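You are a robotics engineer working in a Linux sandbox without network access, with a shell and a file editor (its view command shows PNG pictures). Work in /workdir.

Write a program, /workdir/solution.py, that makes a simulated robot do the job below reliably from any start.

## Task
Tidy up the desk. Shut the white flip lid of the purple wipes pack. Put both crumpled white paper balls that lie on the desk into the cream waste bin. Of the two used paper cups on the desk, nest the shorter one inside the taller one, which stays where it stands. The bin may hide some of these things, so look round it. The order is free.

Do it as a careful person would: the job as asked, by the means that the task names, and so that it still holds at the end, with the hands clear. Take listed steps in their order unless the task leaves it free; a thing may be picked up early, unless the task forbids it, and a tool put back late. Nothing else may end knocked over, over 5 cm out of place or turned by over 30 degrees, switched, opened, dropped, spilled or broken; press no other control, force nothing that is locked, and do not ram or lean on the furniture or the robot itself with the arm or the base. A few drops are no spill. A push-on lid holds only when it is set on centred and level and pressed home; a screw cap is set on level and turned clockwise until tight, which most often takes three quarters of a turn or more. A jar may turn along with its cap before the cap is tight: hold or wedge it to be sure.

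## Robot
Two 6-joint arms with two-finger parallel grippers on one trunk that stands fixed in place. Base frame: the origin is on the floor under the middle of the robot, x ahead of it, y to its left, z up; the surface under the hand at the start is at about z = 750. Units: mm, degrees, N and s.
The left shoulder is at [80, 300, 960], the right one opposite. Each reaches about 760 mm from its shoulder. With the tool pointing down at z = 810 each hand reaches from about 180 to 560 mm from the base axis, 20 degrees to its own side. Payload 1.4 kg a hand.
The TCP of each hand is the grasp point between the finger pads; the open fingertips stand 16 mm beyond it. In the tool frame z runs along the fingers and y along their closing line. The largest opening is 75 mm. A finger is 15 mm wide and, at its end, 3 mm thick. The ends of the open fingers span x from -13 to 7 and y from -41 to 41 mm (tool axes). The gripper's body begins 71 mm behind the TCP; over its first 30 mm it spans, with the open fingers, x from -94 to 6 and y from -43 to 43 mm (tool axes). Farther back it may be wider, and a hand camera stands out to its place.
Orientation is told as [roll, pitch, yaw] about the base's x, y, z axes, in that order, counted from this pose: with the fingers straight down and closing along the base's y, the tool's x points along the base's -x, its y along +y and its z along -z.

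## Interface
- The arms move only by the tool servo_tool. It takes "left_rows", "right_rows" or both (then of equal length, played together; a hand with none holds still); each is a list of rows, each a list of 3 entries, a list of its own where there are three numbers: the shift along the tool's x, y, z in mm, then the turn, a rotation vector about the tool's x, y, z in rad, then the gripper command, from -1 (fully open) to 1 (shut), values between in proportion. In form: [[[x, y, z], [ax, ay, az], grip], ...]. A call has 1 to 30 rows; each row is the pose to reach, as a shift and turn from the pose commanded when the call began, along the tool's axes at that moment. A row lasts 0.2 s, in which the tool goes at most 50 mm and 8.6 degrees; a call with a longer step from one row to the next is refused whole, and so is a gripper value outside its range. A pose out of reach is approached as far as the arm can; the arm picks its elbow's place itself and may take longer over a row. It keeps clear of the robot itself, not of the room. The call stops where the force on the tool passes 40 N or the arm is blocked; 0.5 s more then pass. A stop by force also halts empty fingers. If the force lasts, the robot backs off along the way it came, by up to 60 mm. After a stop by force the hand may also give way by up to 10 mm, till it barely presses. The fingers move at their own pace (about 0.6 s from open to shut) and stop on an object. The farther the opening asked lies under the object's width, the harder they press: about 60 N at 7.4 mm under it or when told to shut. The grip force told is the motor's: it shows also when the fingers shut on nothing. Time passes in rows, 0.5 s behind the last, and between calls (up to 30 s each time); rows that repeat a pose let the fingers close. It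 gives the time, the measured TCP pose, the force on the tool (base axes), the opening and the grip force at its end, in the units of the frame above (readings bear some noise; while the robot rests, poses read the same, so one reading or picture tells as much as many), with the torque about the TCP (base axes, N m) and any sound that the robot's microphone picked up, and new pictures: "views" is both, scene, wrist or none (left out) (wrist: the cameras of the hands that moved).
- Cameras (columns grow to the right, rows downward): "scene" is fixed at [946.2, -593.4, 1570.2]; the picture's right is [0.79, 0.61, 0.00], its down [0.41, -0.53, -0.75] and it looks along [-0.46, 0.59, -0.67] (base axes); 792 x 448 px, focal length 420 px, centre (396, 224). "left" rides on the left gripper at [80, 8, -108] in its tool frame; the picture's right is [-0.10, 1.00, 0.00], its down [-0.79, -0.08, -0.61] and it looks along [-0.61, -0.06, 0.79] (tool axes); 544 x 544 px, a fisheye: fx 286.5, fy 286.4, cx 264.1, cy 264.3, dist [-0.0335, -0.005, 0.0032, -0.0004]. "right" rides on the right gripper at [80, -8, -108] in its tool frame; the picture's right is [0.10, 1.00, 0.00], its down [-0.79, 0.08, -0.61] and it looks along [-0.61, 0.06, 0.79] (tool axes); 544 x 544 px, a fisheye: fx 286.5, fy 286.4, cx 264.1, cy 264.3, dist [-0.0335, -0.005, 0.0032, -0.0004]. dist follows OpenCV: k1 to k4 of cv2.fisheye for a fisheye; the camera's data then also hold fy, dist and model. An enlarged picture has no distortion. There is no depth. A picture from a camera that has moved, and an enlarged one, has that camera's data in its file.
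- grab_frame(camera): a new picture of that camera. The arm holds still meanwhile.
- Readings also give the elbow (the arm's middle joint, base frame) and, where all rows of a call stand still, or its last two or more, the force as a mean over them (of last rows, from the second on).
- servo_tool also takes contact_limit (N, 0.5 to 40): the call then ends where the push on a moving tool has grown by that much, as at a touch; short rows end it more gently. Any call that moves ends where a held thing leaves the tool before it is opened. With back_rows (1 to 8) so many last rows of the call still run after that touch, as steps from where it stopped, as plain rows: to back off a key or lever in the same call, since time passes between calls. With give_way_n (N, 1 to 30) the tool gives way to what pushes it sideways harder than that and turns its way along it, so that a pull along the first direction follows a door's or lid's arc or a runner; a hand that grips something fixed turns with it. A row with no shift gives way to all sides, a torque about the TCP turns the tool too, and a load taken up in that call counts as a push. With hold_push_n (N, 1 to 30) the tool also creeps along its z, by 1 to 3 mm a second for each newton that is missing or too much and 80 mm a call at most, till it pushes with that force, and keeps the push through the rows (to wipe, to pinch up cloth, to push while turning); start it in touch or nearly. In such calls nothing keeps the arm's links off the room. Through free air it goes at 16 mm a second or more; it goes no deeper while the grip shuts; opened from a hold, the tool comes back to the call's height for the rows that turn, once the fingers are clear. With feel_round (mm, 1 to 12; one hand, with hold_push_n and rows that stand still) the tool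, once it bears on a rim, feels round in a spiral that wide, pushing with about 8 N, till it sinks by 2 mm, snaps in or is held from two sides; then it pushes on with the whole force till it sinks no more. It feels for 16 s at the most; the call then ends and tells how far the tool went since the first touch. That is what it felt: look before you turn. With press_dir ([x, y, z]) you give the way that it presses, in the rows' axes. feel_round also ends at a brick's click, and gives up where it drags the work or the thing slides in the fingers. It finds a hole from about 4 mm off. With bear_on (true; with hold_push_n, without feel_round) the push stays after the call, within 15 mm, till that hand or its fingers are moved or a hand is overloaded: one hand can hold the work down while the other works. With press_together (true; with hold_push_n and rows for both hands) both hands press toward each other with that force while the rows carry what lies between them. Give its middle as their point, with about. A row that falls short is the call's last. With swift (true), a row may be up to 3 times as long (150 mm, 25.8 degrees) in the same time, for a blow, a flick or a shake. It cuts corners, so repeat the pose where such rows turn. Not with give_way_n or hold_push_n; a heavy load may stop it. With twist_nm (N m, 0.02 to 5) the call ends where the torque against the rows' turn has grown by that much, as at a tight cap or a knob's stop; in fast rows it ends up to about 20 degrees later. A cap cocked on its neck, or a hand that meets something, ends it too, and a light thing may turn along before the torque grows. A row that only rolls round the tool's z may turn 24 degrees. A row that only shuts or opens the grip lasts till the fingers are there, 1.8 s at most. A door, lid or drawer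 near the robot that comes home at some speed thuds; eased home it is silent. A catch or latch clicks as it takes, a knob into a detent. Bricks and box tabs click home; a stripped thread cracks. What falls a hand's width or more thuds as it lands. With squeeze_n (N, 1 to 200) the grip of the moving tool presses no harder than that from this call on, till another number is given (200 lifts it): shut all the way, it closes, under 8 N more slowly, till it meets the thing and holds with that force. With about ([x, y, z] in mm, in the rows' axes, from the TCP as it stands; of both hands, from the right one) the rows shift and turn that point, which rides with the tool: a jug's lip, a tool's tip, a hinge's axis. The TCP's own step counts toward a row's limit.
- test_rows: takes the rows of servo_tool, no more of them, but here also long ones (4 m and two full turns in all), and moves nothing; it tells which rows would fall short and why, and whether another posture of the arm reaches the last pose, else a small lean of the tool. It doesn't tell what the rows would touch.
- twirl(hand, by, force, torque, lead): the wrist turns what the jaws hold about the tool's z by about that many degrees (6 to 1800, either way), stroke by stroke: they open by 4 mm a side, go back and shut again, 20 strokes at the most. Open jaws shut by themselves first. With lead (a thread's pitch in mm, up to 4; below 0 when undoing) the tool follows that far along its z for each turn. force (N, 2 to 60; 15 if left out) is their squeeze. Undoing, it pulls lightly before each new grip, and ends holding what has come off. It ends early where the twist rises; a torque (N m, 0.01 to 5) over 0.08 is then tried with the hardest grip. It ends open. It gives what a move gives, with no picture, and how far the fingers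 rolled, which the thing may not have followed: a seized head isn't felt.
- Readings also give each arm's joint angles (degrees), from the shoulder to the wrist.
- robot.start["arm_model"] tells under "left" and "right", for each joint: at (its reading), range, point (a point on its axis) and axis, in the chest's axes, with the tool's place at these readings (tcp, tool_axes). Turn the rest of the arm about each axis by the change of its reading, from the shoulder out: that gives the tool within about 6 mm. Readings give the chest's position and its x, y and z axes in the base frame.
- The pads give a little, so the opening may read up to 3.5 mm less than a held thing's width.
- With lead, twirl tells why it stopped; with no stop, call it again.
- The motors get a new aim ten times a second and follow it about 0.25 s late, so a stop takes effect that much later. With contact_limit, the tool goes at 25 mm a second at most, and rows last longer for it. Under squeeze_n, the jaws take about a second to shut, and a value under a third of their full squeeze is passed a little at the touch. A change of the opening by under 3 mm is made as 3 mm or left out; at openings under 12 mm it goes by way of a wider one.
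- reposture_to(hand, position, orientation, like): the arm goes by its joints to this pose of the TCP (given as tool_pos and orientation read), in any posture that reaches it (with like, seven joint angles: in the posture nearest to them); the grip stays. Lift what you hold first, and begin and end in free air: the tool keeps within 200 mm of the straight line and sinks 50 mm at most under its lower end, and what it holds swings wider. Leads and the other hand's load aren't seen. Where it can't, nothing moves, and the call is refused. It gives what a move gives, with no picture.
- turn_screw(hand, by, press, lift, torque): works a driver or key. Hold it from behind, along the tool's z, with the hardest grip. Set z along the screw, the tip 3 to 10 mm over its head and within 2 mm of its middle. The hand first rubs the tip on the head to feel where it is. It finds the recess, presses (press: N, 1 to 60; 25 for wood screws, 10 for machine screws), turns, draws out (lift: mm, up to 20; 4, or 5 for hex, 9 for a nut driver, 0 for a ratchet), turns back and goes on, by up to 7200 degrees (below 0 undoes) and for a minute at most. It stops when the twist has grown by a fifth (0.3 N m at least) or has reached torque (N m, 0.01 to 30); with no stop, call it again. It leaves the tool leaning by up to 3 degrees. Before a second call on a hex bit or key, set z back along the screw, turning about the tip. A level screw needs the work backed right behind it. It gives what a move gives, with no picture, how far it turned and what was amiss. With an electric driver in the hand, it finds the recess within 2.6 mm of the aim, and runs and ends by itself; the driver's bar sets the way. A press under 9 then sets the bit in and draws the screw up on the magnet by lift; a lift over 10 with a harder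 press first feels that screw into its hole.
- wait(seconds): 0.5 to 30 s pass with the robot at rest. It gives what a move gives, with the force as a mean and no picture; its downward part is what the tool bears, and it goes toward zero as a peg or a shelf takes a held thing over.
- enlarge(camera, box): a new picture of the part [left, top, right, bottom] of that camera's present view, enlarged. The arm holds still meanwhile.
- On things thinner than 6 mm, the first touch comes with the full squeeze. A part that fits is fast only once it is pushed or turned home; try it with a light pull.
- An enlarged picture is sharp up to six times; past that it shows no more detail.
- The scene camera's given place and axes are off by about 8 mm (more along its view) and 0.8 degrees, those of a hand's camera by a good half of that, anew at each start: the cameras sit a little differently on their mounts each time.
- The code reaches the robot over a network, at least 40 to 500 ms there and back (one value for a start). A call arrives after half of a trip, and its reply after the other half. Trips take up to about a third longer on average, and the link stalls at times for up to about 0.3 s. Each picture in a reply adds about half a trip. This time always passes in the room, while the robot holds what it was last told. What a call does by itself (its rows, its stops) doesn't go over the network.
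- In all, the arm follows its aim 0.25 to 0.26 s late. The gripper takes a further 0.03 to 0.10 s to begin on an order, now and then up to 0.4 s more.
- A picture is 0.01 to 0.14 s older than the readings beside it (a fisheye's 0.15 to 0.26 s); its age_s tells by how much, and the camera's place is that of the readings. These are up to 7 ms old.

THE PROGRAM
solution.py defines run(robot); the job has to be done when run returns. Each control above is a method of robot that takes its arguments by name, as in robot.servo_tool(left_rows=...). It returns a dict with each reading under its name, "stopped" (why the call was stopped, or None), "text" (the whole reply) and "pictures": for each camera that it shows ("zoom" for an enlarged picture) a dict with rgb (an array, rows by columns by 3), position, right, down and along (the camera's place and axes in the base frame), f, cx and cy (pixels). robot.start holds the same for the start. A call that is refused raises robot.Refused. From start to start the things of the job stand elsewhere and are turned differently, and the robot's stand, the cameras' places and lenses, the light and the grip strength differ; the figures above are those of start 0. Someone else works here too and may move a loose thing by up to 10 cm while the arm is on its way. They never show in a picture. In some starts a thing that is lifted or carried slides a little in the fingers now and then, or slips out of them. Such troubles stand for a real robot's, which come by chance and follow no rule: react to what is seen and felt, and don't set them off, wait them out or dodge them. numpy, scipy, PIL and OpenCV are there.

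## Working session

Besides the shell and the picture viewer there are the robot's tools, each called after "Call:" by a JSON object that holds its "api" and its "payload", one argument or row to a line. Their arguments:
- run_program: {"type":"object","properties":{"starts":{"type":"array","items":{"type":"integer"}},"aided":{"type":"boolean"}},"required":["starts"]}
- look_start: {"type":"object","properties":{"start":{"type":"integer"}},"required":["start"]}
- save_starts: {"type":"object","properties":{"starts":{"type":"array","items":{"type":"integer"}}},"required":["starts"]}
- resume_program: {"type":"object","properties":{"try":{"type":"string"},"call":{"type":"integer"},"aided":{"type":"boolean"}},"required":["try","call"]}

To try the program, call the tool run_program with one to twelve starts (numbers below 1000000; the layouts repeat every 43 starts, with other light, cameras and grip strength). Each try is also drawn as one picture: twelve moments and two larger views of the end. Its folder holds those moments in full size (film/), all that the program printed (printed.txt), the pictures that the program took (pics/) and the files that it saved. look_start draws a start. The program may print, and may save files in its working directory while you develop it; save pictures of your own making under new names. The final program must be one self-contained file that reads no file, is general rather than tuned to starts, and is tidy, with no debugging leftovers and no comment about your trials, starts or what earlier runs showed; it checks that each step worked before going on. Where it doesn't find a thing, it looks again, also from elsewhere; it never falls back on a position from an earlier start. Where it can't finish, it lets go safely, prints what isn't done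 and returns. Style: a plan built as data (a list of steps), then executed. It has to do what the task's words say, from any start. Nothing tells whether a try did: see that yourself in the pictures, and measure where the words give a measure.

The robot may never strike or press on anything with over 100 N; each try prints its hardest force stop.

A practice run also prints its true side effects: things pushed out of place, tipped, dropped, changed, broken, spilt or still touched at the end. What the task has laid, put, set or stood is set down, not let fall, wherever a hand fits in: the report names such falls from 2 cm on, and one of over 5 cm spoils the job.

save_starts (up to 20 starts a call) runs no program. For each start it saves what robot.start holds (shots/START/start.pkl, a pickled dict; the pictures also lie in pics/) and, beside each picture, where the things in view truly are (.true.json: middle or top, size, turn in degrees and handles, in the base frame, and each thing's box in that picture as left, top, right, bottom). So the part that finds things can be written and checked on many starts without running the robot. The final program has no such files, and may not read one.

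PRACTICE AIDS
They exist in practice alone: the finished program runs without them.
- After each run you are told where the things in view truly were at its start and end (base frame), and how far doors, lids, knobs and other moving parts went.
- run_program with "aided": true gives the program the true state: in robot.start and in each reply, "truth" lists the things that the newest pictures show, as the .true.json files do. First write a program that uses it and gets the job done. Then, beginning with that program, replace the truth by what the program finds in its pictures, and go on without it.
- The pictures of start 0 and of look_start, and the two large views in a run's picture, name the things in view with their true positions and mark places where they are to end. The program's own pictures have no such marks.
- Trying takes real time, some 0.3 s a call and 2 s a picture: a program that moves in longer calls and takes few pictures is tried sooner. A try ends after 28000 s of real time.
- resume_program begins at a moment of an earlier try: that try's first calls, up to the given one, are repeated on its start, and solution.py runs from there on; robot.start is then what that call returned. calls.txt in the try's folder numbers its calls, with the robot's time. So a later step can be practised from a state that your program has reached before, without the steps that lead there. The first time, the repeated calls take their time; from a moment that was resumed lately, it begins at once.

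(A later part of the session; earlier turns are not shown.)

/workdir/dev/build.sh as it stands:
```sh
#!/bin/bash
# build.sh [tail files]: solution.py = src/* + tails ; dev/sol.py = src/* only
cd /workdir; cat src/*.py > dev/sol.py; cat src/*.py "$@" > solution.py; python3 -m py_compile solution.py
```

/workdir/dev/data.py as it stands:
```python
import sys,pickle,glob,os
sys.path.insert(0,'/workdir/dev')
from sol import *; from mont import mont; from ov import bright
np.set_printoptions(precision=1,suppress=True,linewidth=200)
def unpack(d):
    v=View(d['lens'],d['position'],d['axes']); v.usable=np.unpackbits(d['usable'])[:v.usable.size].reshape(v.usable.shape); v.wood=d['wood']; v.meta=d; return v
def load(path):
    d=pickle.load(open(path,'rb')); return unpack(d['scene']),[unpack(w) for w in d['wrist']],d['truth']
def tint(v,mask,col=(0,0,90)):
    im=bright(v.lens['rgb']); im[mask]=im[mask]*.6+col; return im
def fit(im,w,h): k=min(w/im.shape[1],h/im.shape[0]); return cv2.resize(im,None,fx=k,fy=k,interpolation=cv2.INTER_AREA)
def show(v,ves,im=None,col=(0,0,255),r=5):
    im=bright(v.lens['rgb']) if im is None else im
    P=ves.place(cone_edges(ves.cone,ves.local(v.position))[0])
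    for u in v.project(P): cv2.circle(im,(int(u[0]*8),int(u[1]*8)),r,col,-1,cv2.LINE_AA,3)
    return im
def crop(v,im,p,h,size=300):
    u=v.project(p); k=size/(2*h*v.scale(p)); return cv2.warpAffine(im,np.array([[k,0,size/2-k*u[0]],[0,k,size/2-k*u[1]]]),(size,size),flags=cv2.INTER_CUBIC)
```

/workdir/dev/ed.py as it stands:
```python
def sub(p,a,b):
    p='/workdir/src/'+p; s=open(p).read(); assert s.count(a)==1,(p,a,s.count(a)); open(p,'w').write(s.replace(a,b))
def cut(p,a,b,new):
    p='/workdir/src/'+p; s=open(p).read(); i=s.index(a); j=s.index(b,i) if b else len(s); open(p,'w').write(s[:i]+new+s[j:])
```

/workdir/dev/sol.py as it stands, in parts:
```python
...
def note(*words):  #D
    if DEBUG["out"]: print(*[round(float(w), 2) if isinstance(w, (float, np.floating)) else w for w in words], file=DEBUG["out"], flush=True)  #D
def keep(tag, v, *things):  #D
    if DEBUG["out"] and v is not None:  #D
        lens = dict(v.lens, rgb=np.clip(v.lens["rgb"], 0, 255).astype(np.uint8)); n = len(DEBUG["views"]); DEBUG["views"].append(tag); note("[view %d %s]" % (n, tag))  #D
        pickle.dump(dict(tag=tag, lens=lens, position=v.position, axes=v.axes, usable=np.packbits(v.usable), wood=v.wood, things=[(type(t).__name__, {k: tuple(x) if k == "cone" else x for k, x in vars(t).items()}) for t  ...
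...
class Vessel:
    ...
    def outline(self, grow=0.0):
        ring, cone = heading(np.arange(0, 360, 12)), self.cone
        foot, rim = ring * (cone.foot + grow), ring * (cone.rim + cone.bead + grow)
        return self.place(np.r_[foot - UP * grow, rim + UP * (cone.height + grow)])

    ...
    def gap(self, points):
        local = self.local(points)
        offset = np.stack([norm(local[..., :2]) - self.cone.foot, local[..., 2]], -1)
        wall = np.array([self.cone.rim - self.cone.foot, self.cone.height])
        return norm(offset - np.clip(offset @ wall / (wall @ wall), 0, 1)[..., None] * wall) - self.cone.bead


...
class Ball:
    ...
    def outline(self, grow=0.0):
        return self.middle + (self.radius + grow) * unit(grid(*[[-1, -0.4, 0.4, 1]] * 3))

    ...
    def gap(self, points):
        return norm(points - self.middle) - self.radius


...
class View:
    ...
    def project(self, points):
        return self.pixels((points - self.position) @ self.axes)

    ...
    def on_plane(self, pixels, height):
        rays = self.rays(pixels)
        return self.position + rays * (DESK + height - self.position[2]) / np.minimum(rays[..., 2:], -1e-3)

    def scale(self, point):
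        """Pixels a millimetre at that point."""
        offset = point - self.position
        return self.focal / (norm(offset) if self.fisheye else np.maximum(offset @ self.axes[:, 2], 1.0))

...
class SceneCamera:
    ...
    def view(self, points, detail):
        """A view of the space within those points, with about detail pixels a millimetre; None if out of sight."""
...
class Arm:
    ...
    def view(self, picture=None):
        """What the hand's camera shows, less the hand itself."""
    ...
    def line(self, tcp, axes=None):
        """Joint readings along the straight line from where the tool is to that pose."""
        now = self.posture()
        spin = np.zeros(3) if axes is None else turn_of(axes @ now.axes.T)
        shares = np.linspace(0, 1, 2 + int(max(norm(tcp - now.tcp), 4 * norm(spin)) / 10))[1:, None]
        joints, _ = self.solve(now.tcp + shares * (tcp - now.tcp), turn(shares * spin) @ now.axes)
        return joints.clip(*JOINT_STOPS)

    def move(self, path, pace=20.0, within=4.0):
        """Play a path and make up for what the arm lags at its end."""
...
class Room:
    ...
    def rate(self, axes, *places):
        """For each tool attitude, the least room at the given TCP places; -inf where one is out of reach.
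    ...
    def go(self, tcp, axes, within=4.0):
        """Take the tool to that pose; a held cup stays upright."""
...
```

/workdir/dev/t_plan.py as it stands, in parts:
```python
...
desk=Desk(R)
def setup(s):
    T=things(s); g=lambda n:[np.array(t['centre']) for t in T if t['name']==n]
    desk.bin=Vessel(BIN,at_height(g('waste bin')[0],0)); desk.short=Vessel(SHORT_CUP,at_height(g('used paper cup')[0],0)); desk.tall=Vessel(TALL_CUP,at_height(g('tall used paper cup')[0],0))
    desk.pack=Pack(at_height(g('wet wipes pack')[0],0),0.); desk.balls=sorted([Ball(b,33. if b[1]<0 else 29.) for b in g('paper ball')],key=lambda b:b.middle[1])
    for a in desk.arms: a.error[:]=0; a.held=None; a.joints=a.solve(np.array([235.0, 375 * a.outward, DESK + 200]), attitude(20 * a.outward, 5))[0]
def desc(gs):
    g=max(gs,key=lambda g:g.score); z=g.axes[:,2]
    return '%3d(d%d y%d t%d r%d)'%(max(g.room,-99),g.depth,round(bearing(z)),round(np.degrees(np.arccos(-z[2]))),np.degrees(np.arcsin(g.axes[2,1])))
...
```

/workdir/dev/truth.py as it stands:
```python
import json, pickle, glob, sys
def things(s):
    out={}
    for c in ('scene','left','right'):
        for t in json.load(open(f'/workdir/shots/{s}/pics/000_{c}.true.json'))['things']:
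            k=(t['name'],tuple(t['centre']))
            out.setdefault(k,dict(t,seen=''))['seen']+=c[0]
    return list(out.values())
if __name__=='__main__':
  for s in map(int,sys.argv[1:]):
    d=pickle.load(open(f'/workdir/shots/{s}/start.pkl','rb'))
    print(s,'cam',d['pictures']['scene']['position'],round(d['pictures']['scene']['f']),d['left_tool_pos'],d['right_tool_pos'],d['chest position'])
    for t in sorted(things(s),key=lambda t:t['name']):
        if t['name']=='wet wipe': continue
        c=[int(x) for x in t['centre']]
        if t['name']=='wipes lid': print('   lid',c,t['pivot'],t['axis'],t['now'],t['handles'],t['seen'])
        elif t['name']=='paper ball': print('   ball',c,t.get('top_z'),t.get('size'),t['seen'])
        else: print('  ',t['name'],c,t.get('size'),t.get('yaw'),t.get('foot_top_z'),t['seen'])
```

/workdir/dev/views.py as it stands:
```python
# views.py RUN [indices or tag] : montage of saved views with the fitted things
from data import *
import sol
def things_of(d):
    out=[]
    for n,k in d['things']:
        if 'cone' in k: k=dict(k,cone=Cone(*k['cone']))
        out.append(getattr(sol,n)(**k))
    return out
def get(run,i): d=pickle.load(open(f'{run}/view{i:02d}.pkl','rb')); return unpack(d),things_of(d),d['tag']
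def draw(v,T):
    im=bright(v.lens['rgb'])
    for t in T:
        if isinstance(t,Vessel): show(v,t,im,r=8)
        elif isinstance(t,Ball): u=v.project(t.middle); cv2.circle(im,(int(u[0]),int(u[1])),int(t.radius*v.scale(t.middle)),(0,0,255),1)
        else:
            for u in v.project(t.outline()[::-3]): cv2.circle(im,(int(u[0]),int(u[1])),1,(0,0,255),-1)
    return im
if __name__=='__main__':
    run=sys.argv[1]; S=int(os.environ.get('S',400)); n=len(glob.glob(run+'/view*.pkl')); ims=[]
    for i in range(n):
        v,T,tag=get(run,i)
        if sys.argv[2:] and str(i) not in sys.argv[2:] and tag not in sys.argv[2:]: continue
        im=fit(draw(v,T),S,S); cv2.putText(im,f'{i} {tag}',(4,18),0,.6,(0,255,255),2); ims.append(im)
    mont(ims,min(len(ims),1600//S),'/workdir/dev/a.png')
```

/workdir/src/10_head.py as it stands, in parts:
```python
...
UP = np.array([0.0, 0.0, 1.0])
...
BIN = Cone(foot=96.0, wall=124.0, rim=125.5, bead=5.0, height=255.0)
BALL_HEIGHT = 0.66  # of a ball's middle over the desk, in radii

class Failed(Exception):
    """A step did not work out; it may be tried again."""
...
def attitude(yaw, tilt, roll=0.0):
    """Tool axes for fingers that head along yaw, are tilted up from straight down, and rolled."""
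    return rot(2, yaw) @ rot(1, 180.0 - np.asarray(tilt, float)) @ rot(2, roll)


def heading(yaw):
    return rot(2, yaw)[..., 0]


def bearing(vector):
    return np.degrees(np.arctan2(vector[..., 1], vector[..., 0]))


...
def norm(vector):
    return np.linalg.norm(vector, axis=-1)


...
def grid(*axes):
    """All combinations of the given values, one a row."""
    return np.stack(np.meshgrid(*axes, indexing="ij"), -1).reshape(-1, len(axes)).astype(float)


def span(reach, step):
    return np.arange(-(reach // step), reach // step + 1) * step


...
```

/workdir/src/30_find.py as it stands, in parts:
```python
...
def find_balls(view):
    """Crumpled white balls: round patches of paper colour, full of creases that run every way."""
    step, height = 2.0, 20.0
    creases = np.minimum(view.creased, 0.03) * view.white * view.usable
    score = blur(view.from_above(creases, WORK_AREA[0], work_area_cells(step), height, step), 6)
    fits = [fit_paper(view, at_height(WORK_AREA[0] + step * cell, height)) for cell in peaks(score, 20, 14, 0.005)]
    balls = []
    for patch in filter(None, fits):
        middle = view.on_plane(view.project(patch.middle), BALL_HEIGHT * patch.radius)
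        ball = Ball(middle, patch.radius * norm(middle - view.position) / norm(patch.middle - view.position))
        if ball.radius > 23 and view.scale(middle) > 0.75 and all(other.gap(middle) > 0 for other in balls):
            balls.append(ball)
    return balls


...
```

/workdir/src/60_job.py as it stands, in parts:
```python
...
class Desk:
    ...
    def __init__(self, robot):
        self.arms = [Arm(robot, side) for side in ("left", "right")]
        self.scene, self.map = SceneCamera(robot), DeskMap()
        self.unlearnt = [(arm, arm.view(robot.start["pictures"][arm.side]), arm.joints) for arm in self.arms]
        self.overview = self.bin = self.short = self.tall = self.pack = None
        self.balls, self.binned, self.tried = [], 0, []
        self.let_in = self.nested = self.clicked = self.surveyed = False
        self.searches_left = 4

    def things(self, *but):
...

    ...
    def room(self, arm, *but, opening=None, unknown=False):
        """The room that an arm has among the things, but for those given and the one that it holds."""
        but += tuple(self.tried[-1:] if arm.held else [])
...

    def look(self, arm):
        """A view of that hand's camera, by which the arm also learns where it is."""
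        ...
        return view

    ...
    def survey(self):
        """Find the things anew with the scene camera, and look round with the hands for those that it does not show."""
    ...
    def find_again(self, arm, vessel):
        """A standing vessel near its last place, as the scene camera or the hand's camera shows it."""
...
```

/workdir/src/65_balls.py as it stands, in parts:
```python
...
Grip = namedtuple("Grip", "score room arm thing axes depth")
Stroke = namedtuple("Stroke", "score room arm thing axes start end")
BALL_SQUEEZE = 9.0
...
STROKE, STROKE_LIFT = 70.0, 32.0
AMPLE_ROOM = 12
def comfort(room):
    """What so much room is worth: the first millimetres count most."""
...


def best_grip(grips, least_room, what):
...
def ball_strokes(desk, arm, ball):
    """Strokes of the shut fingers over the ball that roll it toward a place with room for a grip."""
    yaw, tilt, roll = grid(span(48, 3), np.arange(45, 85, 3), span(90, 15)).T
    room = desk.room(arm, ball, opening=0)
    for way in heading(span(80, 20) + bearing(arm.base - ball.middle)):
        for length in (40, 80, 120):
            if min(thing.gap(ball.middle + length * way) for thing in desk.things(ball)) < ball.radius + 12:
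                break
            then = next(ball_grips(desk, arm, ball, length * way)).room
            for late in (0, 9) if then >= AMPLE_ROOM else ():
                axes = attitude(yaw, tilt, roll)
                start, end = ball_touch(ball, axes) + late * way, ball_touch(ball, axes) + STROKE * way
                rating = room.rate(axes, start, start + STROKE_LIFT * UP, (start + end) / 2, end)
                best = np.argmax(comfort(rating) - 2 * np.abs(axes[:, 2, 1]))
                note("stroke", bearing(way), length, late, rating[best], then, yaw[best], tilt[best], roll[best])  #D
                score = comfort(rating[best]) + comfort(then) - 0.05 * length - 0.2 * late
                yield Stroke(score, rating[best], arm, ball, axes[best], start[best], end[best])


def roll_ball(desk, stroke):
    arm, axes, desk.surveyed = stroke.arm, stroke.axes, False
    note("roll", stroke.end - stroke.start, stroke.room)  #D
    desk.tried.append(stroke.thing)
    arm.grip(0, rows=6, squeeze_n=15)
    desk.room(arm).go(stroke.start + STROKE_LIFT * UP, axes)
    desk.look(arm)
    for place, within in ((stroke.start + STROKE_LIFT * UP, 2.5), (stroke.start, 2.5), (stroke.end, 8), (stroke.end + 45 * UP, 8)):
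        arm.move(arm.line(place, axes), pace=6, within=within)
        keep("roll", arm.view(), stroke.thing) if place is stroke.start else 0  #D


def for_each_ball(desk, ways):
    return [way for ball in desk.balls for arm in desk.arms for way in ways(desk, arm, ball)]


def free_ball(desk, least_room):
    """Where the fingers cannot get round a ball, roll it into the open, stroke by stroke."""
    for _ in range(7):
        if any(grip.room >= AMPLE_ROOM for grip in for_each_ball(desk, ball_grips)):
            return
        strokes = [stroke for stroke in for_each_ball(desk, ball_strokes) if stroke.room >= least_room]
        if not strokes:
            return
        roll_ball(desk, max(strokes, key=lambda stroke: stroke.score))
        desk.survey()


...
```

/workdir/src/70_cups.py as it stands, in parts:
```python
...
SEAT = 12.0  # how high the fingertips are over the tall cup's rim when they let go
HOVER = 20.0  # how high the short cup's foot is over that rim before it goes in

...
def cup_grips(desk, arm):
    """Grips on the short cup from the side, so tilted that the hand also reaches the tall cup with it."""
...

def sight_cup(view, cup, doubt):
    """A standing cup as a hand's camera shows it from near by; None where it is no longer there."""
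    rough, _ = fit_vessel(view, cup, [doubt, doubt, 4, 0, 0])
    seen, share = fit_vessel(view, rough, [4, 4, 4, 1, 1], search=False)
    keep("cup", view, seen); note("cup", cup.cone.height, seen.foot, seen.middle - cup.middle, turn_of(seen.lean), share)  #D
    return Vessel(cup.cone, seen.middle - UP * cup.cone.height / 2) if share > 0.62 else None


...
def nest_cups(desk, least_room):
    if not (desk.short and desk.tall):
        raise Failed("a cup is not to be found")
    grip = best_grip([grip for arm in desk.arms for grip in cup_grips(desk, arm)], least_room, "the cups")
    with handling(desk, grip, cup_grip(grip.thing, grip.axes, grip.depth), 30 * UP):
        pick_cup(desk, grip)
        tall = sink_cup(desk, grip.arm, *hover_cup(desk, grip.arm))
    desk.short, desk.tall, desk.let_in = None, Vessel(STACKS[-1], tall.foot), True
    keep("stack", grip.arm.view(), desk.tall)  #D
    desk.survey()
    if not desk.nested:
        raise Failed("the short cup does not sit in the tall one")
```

View /workdir/dev/a.png

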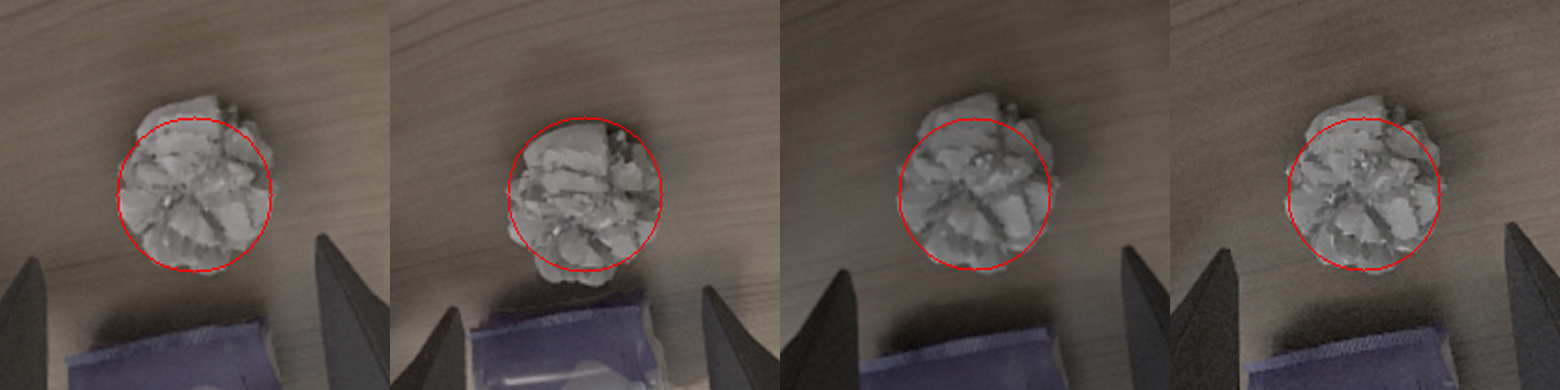

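```bash
cd /workdir/dev; cat > e50.py <<'EOF'
from ed import *
sub('10_head.py','BALL_HEIGHT = 0.66  # of a ball\'s middle over the desk, in radii','BALL_RADIUS = 30.0  # the least that a crumpled sheet has, though from afar only its core may show\nBALL_HEIGHT = 0.66  # of a ball\'s middle over the desk, in radii')
sub('30_find.py','''        middle = view.on_plane(view.project(patch.middle), BALL_HEIGHT * patch.radius)
        ball = Ball(middle, patch.radius * norm(middle - view.position) / norm(patch.middle - view.position))
        if ball.radius > 23 and view.scale(middle) > 0.75 and all(other.gap(middle) > 0 for other in balls):
            balls.append(ball)
''','''        middle = view.on_plane(view.project(patch.middle), BALL_HEIGHT * max(patch.radius, BALL_RADIUS))
        radius = patch.radius * norm(middle - view.position) / norm(patch.middle - view.position)
        if radius > 23 and view.scale(middle) > 0.75 and all(other.gap(middle) > 0 for other in balls):
            balls.append(Ball(middle, max(radius, BALL_RADIUS)))
''')
sub('65_balls.py','Stroke = namedtuple("Stroke", "score room arm thing axes start end")','Stroke = namedtuple("Stroke", "score room arm thing axes places")')
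sub('65_balls.py','''                yield Stroke(score, rating[best], arm, ball, axes[best], start[best], end[best])
''','''                places = [start[best] + STROKE_LIFT * UP, start[best], end[best], end[best] + 45 * UP]
                yield Stroke(score, rating[best], arm, ball, axes[best], places)
''')
cut('65_balls.py','def roll_ball(desk, stroke):','def for_each_ball','''def make_stroke(desk, stroke):
    """Take the shut fingers through the stroke's places, then see where everything is."""
    arm, axes, desk.surveyed = stroke.arm, stroke.axes, False
    note("stroke", stroke.places, stroke.room)  #D
    desk.tried.append(stroke.thing)
    arm.grip(0, rows=6, squeeze_n=15)
    desk.room(arm).go(stroke.places[0], axes)
    desk.look(arm)
    if stroke.thing is desk.bin and norm(desk.find_again(arm, desk.bin).foot - desk.bin.foot) > 8:
        raise Failed("the bin has moved")
    for index, place in enumerate(stroke.places):
        arm.move(arm.line(place, axes), pace=6, within=2.5 if index < 2 else 8)
        keep("stroke", arm.view(), stroke.thing) if index == 1 else 0  #D
    desk.survey()


''')
sub('65_balls.py','''        roll_ball(desk, max(strokes, key=lambda stroke: stroke.score))
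        desk.survey()
''','''        make_stroke(desk, max(strokes, key=lambda stroke: stroke.score))
''')
sub('70_cups.py','''def sight_cup(view''','''def all_cup_grips(desk):
    if not (desk.short and desk.tall):
        raise Failed("a cup is not to be found")
    return [grip for arm in desk.arms for grip in cup_grips(desk, arm)]


def bin_shoves(desk):
    """Strokes low on the bin's wall that slide it a little out of the way to the cups."""
    axes = attitude(*grid(span(85, 5), np.arange(35, 85, 5)).T)
    for way in heading(np.arange(0, 360, 22.5)):
        after = copy(desk)
        after.bin = Vessel(BIN, desk.bin.foot + SHOVE * way)
        if min(after.bin.gap(thing.outline()).min() for thing in desk.things(desk.bin)) < 10:
            continue
        wall = desk.bin.foot + SHOVE_HEIGHT * UP - way * np.interp(SHOVE_HEIGHT, [0, BIN.height], [BIN.foot, BIN.wall])
        touch = wall - axes @ [0, 0, 16]
        places = np.array([touch + length * way for length in (-SHOVE_GAP, 0, SHOVE, SHOVE - SHOVE_GAP)])
        for arm in desk.arms:
            rating = np.min([desk.room(arm, opening=0).rate(axes, places[0]), after.room(arm, opening=0).rate(axes, places[3]),
                             desk.room(arm, desk.bin, opening=0).rate(axes, places[2])], 0)
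            best = np.argmax(comfort(rating) + 3 * axes[..., 2] @ way)
            if rating[best] >= AMPLE_ROOM:
                then = max(grip.room for grip in all_cup_grips(after))
                note("shove", arm.side, bearing(way), rating[best], then, bearing(axes[best, :, 2]), axes[best, 2, 2])  #D
                yield Stroke(comfort(then) + 0.3 * comfort(rating[best]), then, arm, desk.bin, axes[best], places[:, best])


def sight_cup(view''')
sub('70_cups.py','''    if not (desk.short and desk.tall):
        raise Failed("a cup is not to be found")
    grip = best_grip([grip for arm in desk.arms for grip in cup_grips(desk, arm)], least_room, "the cups")
''','''    grips = all_cup_grips(desk)
    if max(grip.room for grip in grips) < least_room < AMPLE_ROOM and not any(map(is_bin, desk.tried)):
        make_stroke(desk, best_grip(bin_shoves(desk), least_room, "the cups"))
        grips = all_cup_grips(desk)
    grip = best_grip(grips, least_room, "the cups")
''')
sub('70_cups.py','not any(map(is_bin, desk.tried))','not desk.shoved')
sub('70_cups.py','''HOVER = 20.0''','''SHOVE, SHOVE_GAP, SHOVE_HEIGHT = 34.0, 28.0, 55.0  # how far the bin may be slid, from how far off, and at what height
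HOVER = 20.0''')
sub('65_balls.py','''    if stroke.thing is desk.bin and norm(desk.find_again(arm, desk.bin).foot - desk.bin.foot) > 8:
        raise Failed("the bin has moved")
''','''    if stroke.thing is desk.bin:
        if norm(desk.find_again(arm, desk.bin).foot - desk.bin.foot) > 8:
            raise Failed("the bin has moved")
        desk.shoved = True
''')
sub('60_job.py','self.let_in = self.nested = self.clicked = self.surveyed = False','self.let_in = self.nested = self.clicked = self.shoved = self.surveyed = False')
EOF
python3 e50.py; cd ..; bash dev/build.sh; cat dev/t_plan.py; cat dev/t33.py
```

```text
from data import *
from truth import things
import sol,time
sol.DEBUG["out"]=None
class R: start=pickle.load(open('/workdir/shots/0/start.pkl','rb'))
desk=Desk(R)
def setup(s):
    T=things(s); g=lambda n:[np.array(t['centre']) for t in T if t['name']==n]
    desk.bin=Vessel(BIN,at_height(g('waste bin')[0],0)); desk.short=Vessel(SHORT_CUP,at_height(g('used paper cup')[0],0)); desk.tall=Vessel(TALL_CUP,at_height(g('tall used paper cup')[0],0))
    desk.pack=Pack(at_height(g('wet wipes pack')[0],0),0.); desk.balls=sorted([Ball(b,33. if b[1]<0 else 29.) for b in g('paper ball')],key=lambda b:b.middle[1])
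    for a in desk.arms: a.error[:]=0; a.held=None; a.joints=a.solve(np.array([235.0, 375 * a.outward, DESK + 200]), attitude(20 * a.outward, 5))[0]
def desc(gs):
    g=max(gs,key=lambda g:g.score); z=g.axes[:,2]
    return '%3d(d%d y%d t%d r%d)'%(max(g.room,-99),g.depth,round(bearing(z)),round(np.degrees(np.arccos(-z[2]))),np.degrees(np.arcsin(g.axes[2,1])))
if __name__=='__main__':
  sol.note=lambda *w:None; L,Rr=desk.arms
  for s in (map(int,sys.argv[1:]) if sys.argv[1:] else range(31)):
    setup(s); t=time.time(); out=['near',desc(ball_grips(desk,L,desk.balls[-1])),'lid',desc(lid_grips(desk,L)),'far',desc(ball_grips(desk,Rr,desk.balls[0]))]
    sh=desk.short; desk.short=None; out+=[desc(ball_grips(desk,Rr,desk.balls[0]))]; desk.short=sh
    out+=['cup',desc(cup_grips(desk,Rr))]; desk.balls=[]; out+=[desc(cup_grips(desk,Rr))]
    print(s,*out)
  print(time.time()-t)
from t_plan import *
sol.note=lambda *w:None; L,Rr=desk.arms
for s in map(int,sys.argv[1:]):
  for p in (-5,-2.5,0,2.5,5):
    out=[]
    for sh in ([0,0,0],[0,20,0],[0,40,0],[-28,28,0]):
        setup(s); desk.balls=[]; Rr.error[3]=p; desk.bin.foot=desk.bin.foot+sh
        out.append(desc(cup_grips(desk,Rr)))
    print(s,p,*out)
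```

```bash
cd /workdir/dev; cat > t42.py <<'EOF'
from t_plan import *
L,Rr=desk.arms
sol.note=lambda *w: print(*[round(float(x),1) if isinstance(x,(float,np.floating)) else x for x in w]) if w[0]=='shove' else None
for s in map(int,sys.argv[1:]):
  for p in (-4,2):
    setup(s); desk.balls=[]; Rr.error[3]=p; t=time.time()
    print('layout',s,p,desk.bin.foot,desk.short.foot,desk.tall.foot,desc(all_cup_grips(desk)))
    S=list(bin_shoves(desk)); b=max(S,key=lambda s:s.score); print('best',b.places[2]-b.places[1],b.room,time.time()-t)
EOF
python3 t42.py 8 19
```

```text
layout 8 -4 [ 486. -162.  750.] [ 445. -394.  750.] [ 712. -169.  750.]  -5(d38 y23 t64 r0)
shove left 0.0 21.4 -9.6 -15.0 -0.4
shove right 0.0 21.2 -9.6 -20.0 -0.4
shove left 22.5 18.7 -3.7 -30.0 -0.4
shove right 22.5 20.4 -3.7 60.0 -0.4
shove right 45.0 21.7 8.1 50.0 -0.4
shove right 67.5 20.4 14.2 30.0 -0.4
shove right 135.0 17.1 17.5 80.0 -0.4
shove left -112.5 20.6 -14.6 -80.0 -0.4
shove left -90.0 21.7 -19.8 -85.0 -0.4
shove right -90.0 20.0 -19.8 -45.0 -0.4
shove left -67.5 21.8 -19.6 -65.0 -0.4
shove right -67.5 20.9 -19.6 -40.0 -0.4
shove left -45.0 21.9 -18.4 -45.0 -0.4
shove right -45.0 21.7 -18.4 -40.0 -0.4
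shove left -22.5 21.8 -11.7 -20.0 -0.4
shove right -22.5 21.8 -11.7 -20.0 -0.4
best [-24.  24.   0.] 17.506164750639137 5.591552019119263
layout 8 2 [ 486. -162.  750.] [ 445. -394.  750.] [ 712. -169.  750.]   4(d38 y23 t68 r0)
shove left 0.0 21.3 -5.1 -15.0 -0.4
shove right 0.0 21.2 -5.1 -20.0 -0.4
shove left 22.5 15.4 2.4 -35.0 -0.4
shove right 22.5 20.4 2.4 60.0 -0.4
shove right 45.0 21.7 11.0 50.0 -0.4
shove right 67.5 20.4 13.0 30.0 -0.4
shove right 135.0 17.1 25.2 80.0 -0.4
shove left -112.5 20.6 1.5 -80.0 -0.4
shove left -90.0 21.7 -8.6 -85.0 -0.4
shove right -90.0 20.0 -8.6 -45.0 -0.4
shove left -67.5 21.8 -14.3 -65.0 -0.4
shove right -67.5 20.9 -14.3 -40.0 -0.4
shove left -45.0 21.9 -15.1 -45.0 -0.4
shove right -45.0 21.6 -15.1 -35.0 -0.4
shove left -22.5 21.8 -16.3 -20.0 -0.4
shove right -22.5 21.8 -16.3 -20.0 -0.4
best [-24.  24.   0.] 25.235854545351458 5.636184930801392
layout 19 -4 [524. -20. 750.] [ 598. -282.  750.] [750. -50. 750.]   2(d22 y2 t78 r0)
shove left 0.0 21.9 -16.9 0.0 -0.4
shove right 0.0 21.9 -16.9 0.0 -0.4
shove left 22.5 21.8 -14.9 20.0 -0.4
shove right 22.5 21.8 -14.9 20.0 -0.4
shove left 45.0 20.5 -5.6 10.0 -0.4
shove right 45.0 21.9 -5.6 45.0 -0.4
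shove left 67.5 15.4 7.4 10.0 -0.4
shove right 67.5 21.8 7.4 65.0 -0.4
shove right 90.0 21.4 12.8 75.0 -0.4
shove right 112.5 15.4 16.0 55.0 -0.4
shove left -112.5 20.9 -20.1 -85.0 -0.4
shove left -90.0 21.7 -20.8 -85.0 -0.4
shove left -67.5 21.8 -19.3 -70.0 -0.4
shove right -67.5 19.9 -19.3 -20.0 -0.4
shove left -45.0 21.9 -20.5 -45.0 -0.4
shove right -45.0 21.4 -20.5 -30.0 -0.4
shove left -22.5 21.8 -20.5 -20.0 -0.4
shove right -22.5 21.8 -20.5 -20.0 -0.4
best [-13.   31.4   0. ] 15.97533718972435 6.615615367889404
layout 19 2 [524. -20. 750.] [ 598. -282.  750.] [750. -50. 750.]  12(d22 y2 t76 r0)
shove left 0.0 21.9 -16.5 0.0 -0.4
shove right 0.0 21.9 -16.5 0.0 -0.4
shove left 22.5 21.8 -13.1 20.0 -0.4
shove right 22.5 21.8 -13.1 20.0 -0.4
shove left 45.0 20.3 4.0 5.0 -0.4
shove right 45.0 21.9 4.0 45.0 -0.4
shove right 67.5 21.8 13.8 70.0 -0.4
shove right 90.0 21.4 13.7 75.0 -0.4
shove right 112.5 15.4 20.5 55.0 -0.4
shove left -112.5 20.9 1.9 -85.0 -0.4
shove left -90.0 21.7 -5.3 -85.0 -0.4
shove left -67.5 21.8 -8.4 -70.0 -0.4
shove right -67.5 20.2 -8.4 -25.0 -0.4
shove left -45.0 21.9 -15.8 -45.0 -0.4
shove right -45.0 21.4 -15.8 -30.0 -0.4
shove left -22.5 21.8 -18.2 -20.0 -0.4
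shove right -22.5 21.8 -18.2 -20.0 -0.4
best [-13.   31.4   0. ] 20.545639197216545 6.557105779647827
```

```bash
cd /workdir; sed -i 's/SHOVE, SHOVE_GAP, SHOVE_HEIGHT = 34.0/SHOVE, SHOVE_GAP, SHOVE_HEIGHT = 30.0/' src/70_cups.py; echo 'DEBUG["play"] = True' > dev/tail_play.py; bash dev/build.sh dev/tail_play.py
```

```text
(no output)
```

Call:
{"api": "run_program", "payload": {
  "starts": [8,27,19],
  "aided": true
}}

```text
start 8: the program ran to its end; ended at 244 s after 173 calls; force stops 0; side effects: none; picture: runs/036_start8/film.png
truly, at the start (base frame, mm): wipes lid middle [660.0, 154.0, 845.0], turned to 100.0 degrees (shut 0.0, open 150.0); paper ball middle [722.0, -348.0, 773.0]; waste bin middle [486.0, -162.0, 878.0], turned 51.0 degrees; paper ball middle [487.0, 155.0, 768.0]; used paper cup middle [445.0, -394.0, 799.0], turned -92.0 degrees; tall used paper cup middle [712.0, -169.0, 808.0], turned -94.0 degrees; wet wipe middle [660.0, 120.0, 799.0], its own corners [[592.0, 82.0, 798.0], [593.0, 153.0, 802.0], [728.0, 153.0, 802.0], [727.0, 82.0, 798.0]], 36% lying open; charging plug middle [665.0, -519.0, 754.0], turned 90.0 degrees; wet wipes pack middle [660.0, 120.0, 781.0], turned -90.0 degrees
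truly, at the end (base frame, mm): wipes lid middle [663.0, 118.0, 816.0], turned to -0.0 degrees (shut 0.0, open 150.0); waste bin middle [475.0, -122.0, 878.0], turned 48.0 degrees; used paper cup middle [712.0, -170.0, 843.0], turned -75.0 degrees; tall used paper cup middle [711.0, -170.0, 808.0], turned -98.0 degrees
truly, parts that move: wipes lid turns from 0 (shut) to 150 (open) degrees: 100 at the start, -0 to 100 on the way, -0 at the end; small notebook cover turns from 0 (shut) to 175 (open) degrees: -0 at the start, -0 to -0 on the way, -0 at the end; earbud case lid turns from 0 (shut) to 105 (open) degrees: -0 at the start, -0 to -0 on the way, -0 at the end; ctrl key slides from 0 (shut) to 1 (open) mm: -0 at the start, -0 to -0 on the way, -0 at the end; fn key slides from 0 (shut) to 1 (open) mm: -0 at the start, -0 to -0 on the way, -0 at the end; click pad slides from 0 (shut) to 1 (open) mm: -0 at the start, -0 to -0 on the way, -0 at the end; lock key slides from 0 (shut) to 1 (open) mm: -0 at the start, -0 to -0 on the way, -0 at the end; alt key slides from 0 (shut) to 1 (open) mm: -0 at the start, -0 to -0 on the way, -0 at the end
Could not nest the short cup in the tall one this time: there is too little room at the cups.
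Could not nest the short cup in the tall one this time: there is too little room at the cups.
The desk is tidy.

start 27: the program ran to its end; ended at 224 s after 143 calls; force stops 0; side effects: none; picture: runs/036_start27/film.png
truly, at the start (base frame, mm): wipes lid middle [610.0, 204.0, 845.0], turned to 100.0 degrees (shut 0.0, open 150.0); paper ball middle [672.0, -298.0, 773.0]; waste bin middle [444.0, -42.0, 878.0], turned -95.0 degrees; paper ball middle [437.0, 205.0, 768.0]; used paper cup middle [359.0, -340.0, 799.0], turned -137.0 degrees; tall used paper cup middle [631.0, -98.0, 808.0], turned -76.0 degrees; wet wipe middle [610.0, 170.0, 799.0], its own corners [[542.0, 132.0, 798.0], [543.0, 203.0, 802.0], [678.0, 203.0, 802.0], [677.0, 132.0, 798.0]], 36% lying open; wet wipes pack middle [610.0, 170.0, 781.0], turned -90.0 degrees; binned tissue middle [440.0, -26.0, 765.0], its own corners [[402.0, 12.0, 795.0], [357.0, -73.0, 760.0], [481.0, -49.0, 786.0], [512.0, 21.0, 754.0]], 72% lying open; drinking bottle middle [805.0, -385.0, 845.0], turned -90.0 degrees; bottle cap middle [805.0, -387.0, 940.0], turned -90.0 degrees; small notebook cover middle [813.0, 333.0, 754.0], turned to -0.0 degrees (shut 0.0, open 175.0); small notebook middle [813.0, 333.0, 752.0], turned 39.0 degrees; earbud case lid middle [814.0, 180.0, 771.0], turned to -0.0 degrees (shut 0.0, open 105.0)
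truly, at the end (base frame, mm): wipes lid middle [610.0, 169.0, 816.0], turned to -0.0 degrees (shut 0.0, open 150.0); waste bin middle [444.0, -42.0, 878.0], turned -95.0 degrees; paper ball middle [441.0, -35.0, 772.0]; used paper cup middle [631.0, -99.0, 843.0], turned -10.0 degrees; tall used paper cup middle [631.0, -99.0, 808.0], turned -78.0 degrees; charging plug middle [615.0, -469.0, 754.0], turned 90.0 degrees; binned tissue middle [445.0, -31.0, 762.0], its own corners [[401.0, 11.0, 796.0], [359.0, -80.0, 758.0], [489.0, -62.0, 792.0], [511.0, 22.0, 755.0]], 77% lying open
truly, parts that move: wipes lid turns from 0 (shut) to 150 (open) degrees: 100 at the start, -0 to 100 on the way, -0 at the end; small notebook cover turns from 0 (shut) to 175 (open) degrees: -0 at the start, -0 to -0 on the way, -0 at the end; earbud case lid turns from 0 (shut) to 105 (open) degrees: -0 at the start, -0 to -0 on the way, -0 at the end; ctrl key slides from 0 (shut) to 1 (open) mm: -0 at the start, -0 to -0 on the way, -0 at the end; fn key slides from 0 (shut) to 1 (open) mm: -0 at the start, -0 to -0 on the way, -0 at the end; shift key slides from 0 (shut) to 1 (open) mm: -0 at the start, -0 to -0 on the way, -0 at the end; caps key slides from 0 (shut) to 1 (open) mm: -0 at the start, -0 to -0 on the way, -0 at the end; forward arrow key slides from 0 (shut) to 1 (open) mm: -0 at the start, -0 to -0 on the way, -0 at the end
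The desk is tidy.

start 19: the program ran to its end; ended at 215 s after 151 calls; force stops 0; side effects: none; picture: runs/036_start19/film.png
truly, at the start (base frame, mm): wipes lid middle [710.0, 254.0, 845.0], turned to 100.0 degrees (shut 0.0, open 150.0); paper ball middle [772.0, -248.0, 773.0]; waste bin middle [524.0, -20.0, 878.0], turned -164.0 degrees; paper ball middle [537.0, 255.0, 768.0]; used paper cup middle [598.0, -282.0, 799.0], turned -85.0 degrees; tall used paper cup middle [750.0, -50.0, 808.0], turned -161.0 degrees; wet wipe middle [710.0, 220.0, 799.0], its own corners [[642.0, 182.0, 798.0], [643.0, 253.0, 802.0], [778.0, 253.0, 802.0], [777.0, 182.0, 798.0]], 36% lying open; wet wipes pack middle [710.0, 220.0, 781.0], turned -90.0 degrees; charging plug middle [715.0, -419.0, 754.0], turned 90.0 degrees
truly, at the end (base frame, mm): wipes lid middle [712.0, 219.0, 816.0], turned to -0.0 degrees (shut 0.0, open 150.0); paper ball middle [554.0, -73.0, 778.0]; waste bin middle [524.0, -20.0, 878.0], turned -164.0 degrees; used paper cup middle [749.0, -48.0, 849.0], turned -32.0 degrees; tall used paper cup middle [749.0, -48.0, 808.0], turned -160.0 degrees
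truly, parts that move: wipes lid turns from 0 (shut) to 150 (open) degrees: 100 at the start, -0 to 100 on the way, -0 at the end; small notebook cover turns from 0 (shut) to 175 (open) degrees: -0 at the start, -0 to -0 on the way, -0 at the end; earbud case lid turns from 0 (shut) to 105 (open) degrees: -0 at the start, -0 to -0 on the way, -0 at the end; ctrl key slides from 0 (shut) to 1 (open) mm: -0 at the start, -0 to -0 on the way, -0 at the end; fn key slides from 0 (shut) to 1 (open) mm: -0 at the start, -0 to -0 on the way, -0 at the end; click pad slides from 0 (shut) to 1 (open) mm: -0 at the start, -0 to -0 on the way, -0 at the end; lock key slides from 0 (shut) to 1 (open) mm: -0 at the start, -0 to -0 on the way, -0 at the end; shift key slides from 0 (shut) to 1 (open) mm: -0 at the start, -0 to -0 on the way, -0 at the end
Could not put the other paper ball into the bin this time: there is too little room at a paper ball.
The desk is tidy.
```

```bash
cd /workdir; grep -n -A24 "^shove right 112\|^shove right 135" runs/036_start8/out.txt | grep -v "^.*-shove" | cut -c1-260 | head -50; cd dev; S=520 python3 views.py ../runs/036_start8 stroke again
```

```text
131:shove right 112.5 12.49 21.14 85.0 -0.57
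132-nest plan right 38 22.5 66.0 0 31.14 16.03
133-nest plan right 33 22.5 66.0 0 31.4 16.03
134-nest plan right 28 22.5 66.0 0 31.73 16.03
135-nest plan right 22 22.5 66.0 0 32.2 16.03
136:shove right 135.0 17.09 16.03 80.0 -0.42
147-stroke [[ 537.4 -300.9  814.2]
148- [ 526.6 -275.   814.2]
149- [ 515.2 -247.3  814.2]
150- [ 525.9 -273.2  814.2]] 21.14
151-  play 8 want [ -1.7  15.3 -16.5  -2.5  14.5 -26.7] left [-0.2  0.   0.1  0.   0.2 -0.2] [-0.4 -0.4 -0.4] at [  3.9 104.7] 
152-  play 22 want [ 10.1  60.2 -51.4  11.   40.  -75.7] left [ 0.   0.2 -0.4  0.1  0.3  0. ] [1.4 0.7 0.9] at [63.9 53.7] 
153-look right True [ 0.7 -0.3 -0.5] [-0.3 -0.1 -0.4 -2.8  0.3  0.8  0.2  0.3  0.6  3.6 -9.1 -0.2 -0.1 -0.1] [ -12.3   63.9   53.7   76.3   53.5 -104. ]
154-[view 23 look]
155-again 255.0 [ 488.8 -167.5  750. ] [0.  0.1 0. ] 0.87
156-[view 24 again]
157-  play 1 want [-0.   0.  -0.3  0.1  0.4  0.1] left [-0.   0.  -0.4  0.3  0.4  0.1] [0.8 0.7 2.2] at [63.9 53.8] 
158-  play 5 want [ 2.8 -6.1 11.3 -9.2  0.9  4.8] left [ 0.1 -0.4  0.4  0.   0.6  0.2] [-1.1  2.   2.2] at [58.2 64.7] 
159-  play 1 want [ 0.1 -0.4  0.4  0.   0.6  0.2] left [ 0.1 -0.1 -0.4  0.4  0.1 -0.6] [0.9 0.5 2.1] at [57.9 65.5] 
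160-[view 25 stroke]
```

View /workdir/dev/a.png

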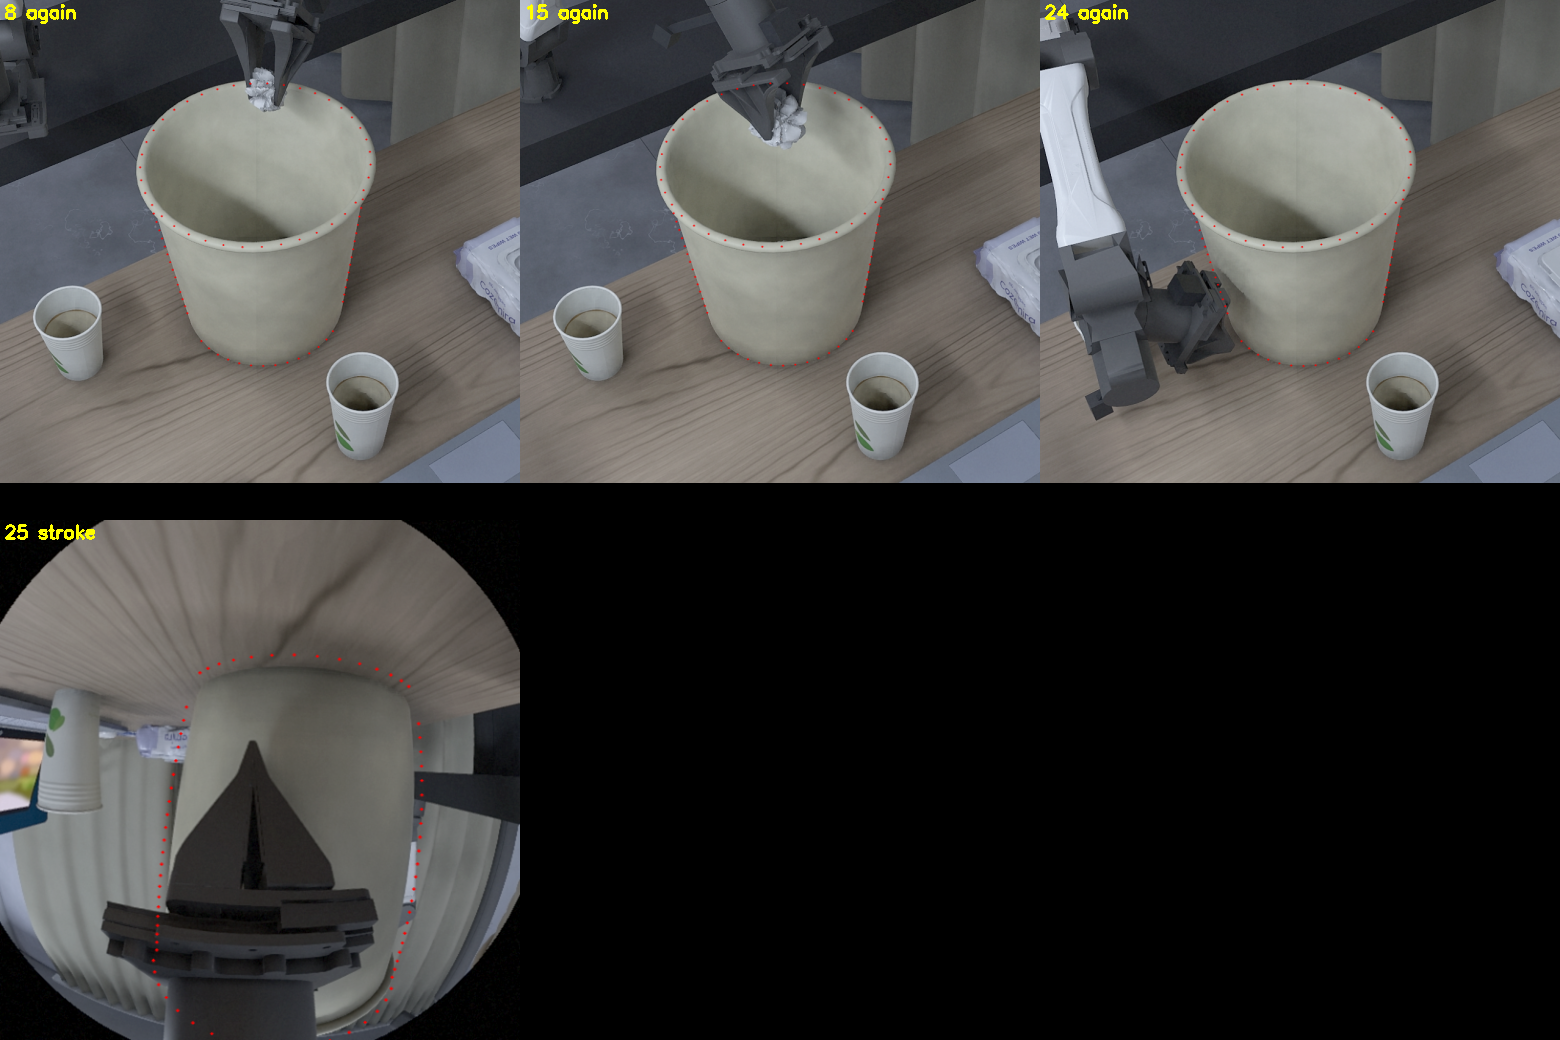

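```bash
cd /workdir/dev; python3 - <<'EOF'
from ed import *
sub('70_cups.py','''            if rating[best] >= AMPLE_ROOM:
''','''            if rating[best] >= SHOVE_GAP - 9:  # the fingertips meet the bin before any other part does
''')
sub('70_cups.py','np.argmax(comfort(rating) + 3 * axes[..., 2] @ way)','np.argmax(rating + 3 * axes[..., 2] @ way)')
sub('70_cups.py','Stroke(comfort(then) + 0.3 * comfort(rating[best]), then,','Stroke(then, then,')
EOF
cd ..; cat runs/035_start27/solution.py dev/tail_play.py > solution.py
```

```text
(no output)
```

Call:
{"api": "run_program", "payload": {
  "starts": [27],
  "aided": true
}}

```text
start 27: the program ran to its end; ended at 222 s after 140 calls; force stops 0; side effects: none; picture: runs/037_start27/film.png
truly, at the start (base frame, mm): wipes lid middle [610.0, 204.0, 845.0], turned to 100.0 degrees (shut 0.0, open 150.0); paper ball middle [672.0, -298.0, 773.0]; waste bin middle [444.0, -42.0, 878.0], turned -95.0 degrees; paper ball middle [437.0, 205.0, 768.0]; used paper cup middle [359.0, -340.0, 799.0], turned -137.0 degrees; tall used paper cup middle [631.0, -98.0, 808.0], turned -76.0 degrees; wet wipe middle [610.0, 170.0, 799.0], its own corners [[542.0, 132.0, 798.0], [543.0, 203.0, 802.0], [678.0, 203.0, 802.0], [677.0, 132.0, 798.0]], 36% lying open; wet wipes pack middle [610.0, 170.0, 781.0], turned -90.0 degrees; binned tissue middle [440.0, -26.0, 765.0], its own corners [[402.0, 12.0, 795.0], [357.0, -73.0, 760.0], [481.0, -49.0, 786.0], [512.0, 21.0, 754.0]], 72% lying open; drinking bottle middle [805.0, -385.0, 845.0], turned -90.0 degrees; bottle cap middle [805.0, -387.0, 940.0], turned -90.0 degrees; small notebook cover middle [813.0, 333.0, 754.0], turned to -0.0 degrees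 (shut 0.0, open 175.0); small notebook middle [813.0, 333.0, 752.0], turned 39.0 degrees; earbud case lid middle [814.0, 180.0, 771.0], turned to -0.0 degrees (shut 0.0, open 105.0)
truly, at the end (base frame, mm): wipes lid middle [610.0, 169.0, 816.0], turned to -0.0 degrees (shut 0.0, open 150.0); waste bin middle [444.0, -42.0, 878.0], turned -95.0 degrees; paper ball middle [442.0, -31.0, 772.0]; used paper cup middle [631.0, -98.0, 847.0], turned -6.0 degrees; tall used paper cup middle [631.0, -98.0, 808.0], turned -76.0 degrees; charging plug middle [615.0, -469.0, 754.0], turned 90.0 degrees; binned tissue middle [442.0, -27.0, 763.0], its own corners [[404.0, 12.0, 795.0], [356.0, -72.0, 770.0], [485.0, -62.0, 793.0], [511.0, 22.0, 754.0]], 76% lying open
truly, parts that move: wipes lid turns from 0 (shut) to 150 (open) degrees: 100 at the start, -0 to 100 on the way, -0 at the end; small notebook cover turns from 0 (shut) to 175 (open) degrees: -0 at the start, -0 to -0 on the way, -0 at the end; earbud case lid turns from 0 (shut) to 105 (open) degrees: -0 at the start, -0 to -0 on the way, -0 at the end; ctrl key slides from 0 (shut) to 1 (open) mm: -0 at the start, -0 to -0 on the way, -0 at the end; fn key slides from 0 (shut) to 1 (open) mm: -0 at the start, -0 to -0 on the way, -0 at the end; shift key slides from 0 (shut) to 1 (open) mm: -0 at the start, -0 to -0 on the way, -0 at the end; caps key slides from 0 (shut) to 1 (open) mm: -0 at the start, -0 to -0 on the way, -0 at the end; forward arrow key slides from 0 (shut) to 1 (open) mm: -0 at the start, -0 to -0 on the way, -0 at the end
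The desk is tidy.
```

```bash
cd /workdir; grep -n -B7 -A16 "FAILED" runs/037_start27/out.txt | cut -c1-220; cat runs/0*_start*/out.txt | grep -c "^  play"; bash dev/build.sh dev/tail_play.py
```

```text
279
```

```bash
cd /workdir; cat > solution.py <<'EOF'
def run(robot):
    print(robot.start["text"][:1500])
EOF
sed -n 104,112p runs/035_start27/calls.txt
```

```text
104 172.2 s servo_tool
105 173.0 s servo_tool
106 173.9 s reposture_to
107 176.9 s servo_tool
108 177.0 s enlarge
109 177.2 s enlarge
110 177.4 s enlarge
111 177.7 s enlarge
112 177.9 s enlarge
```

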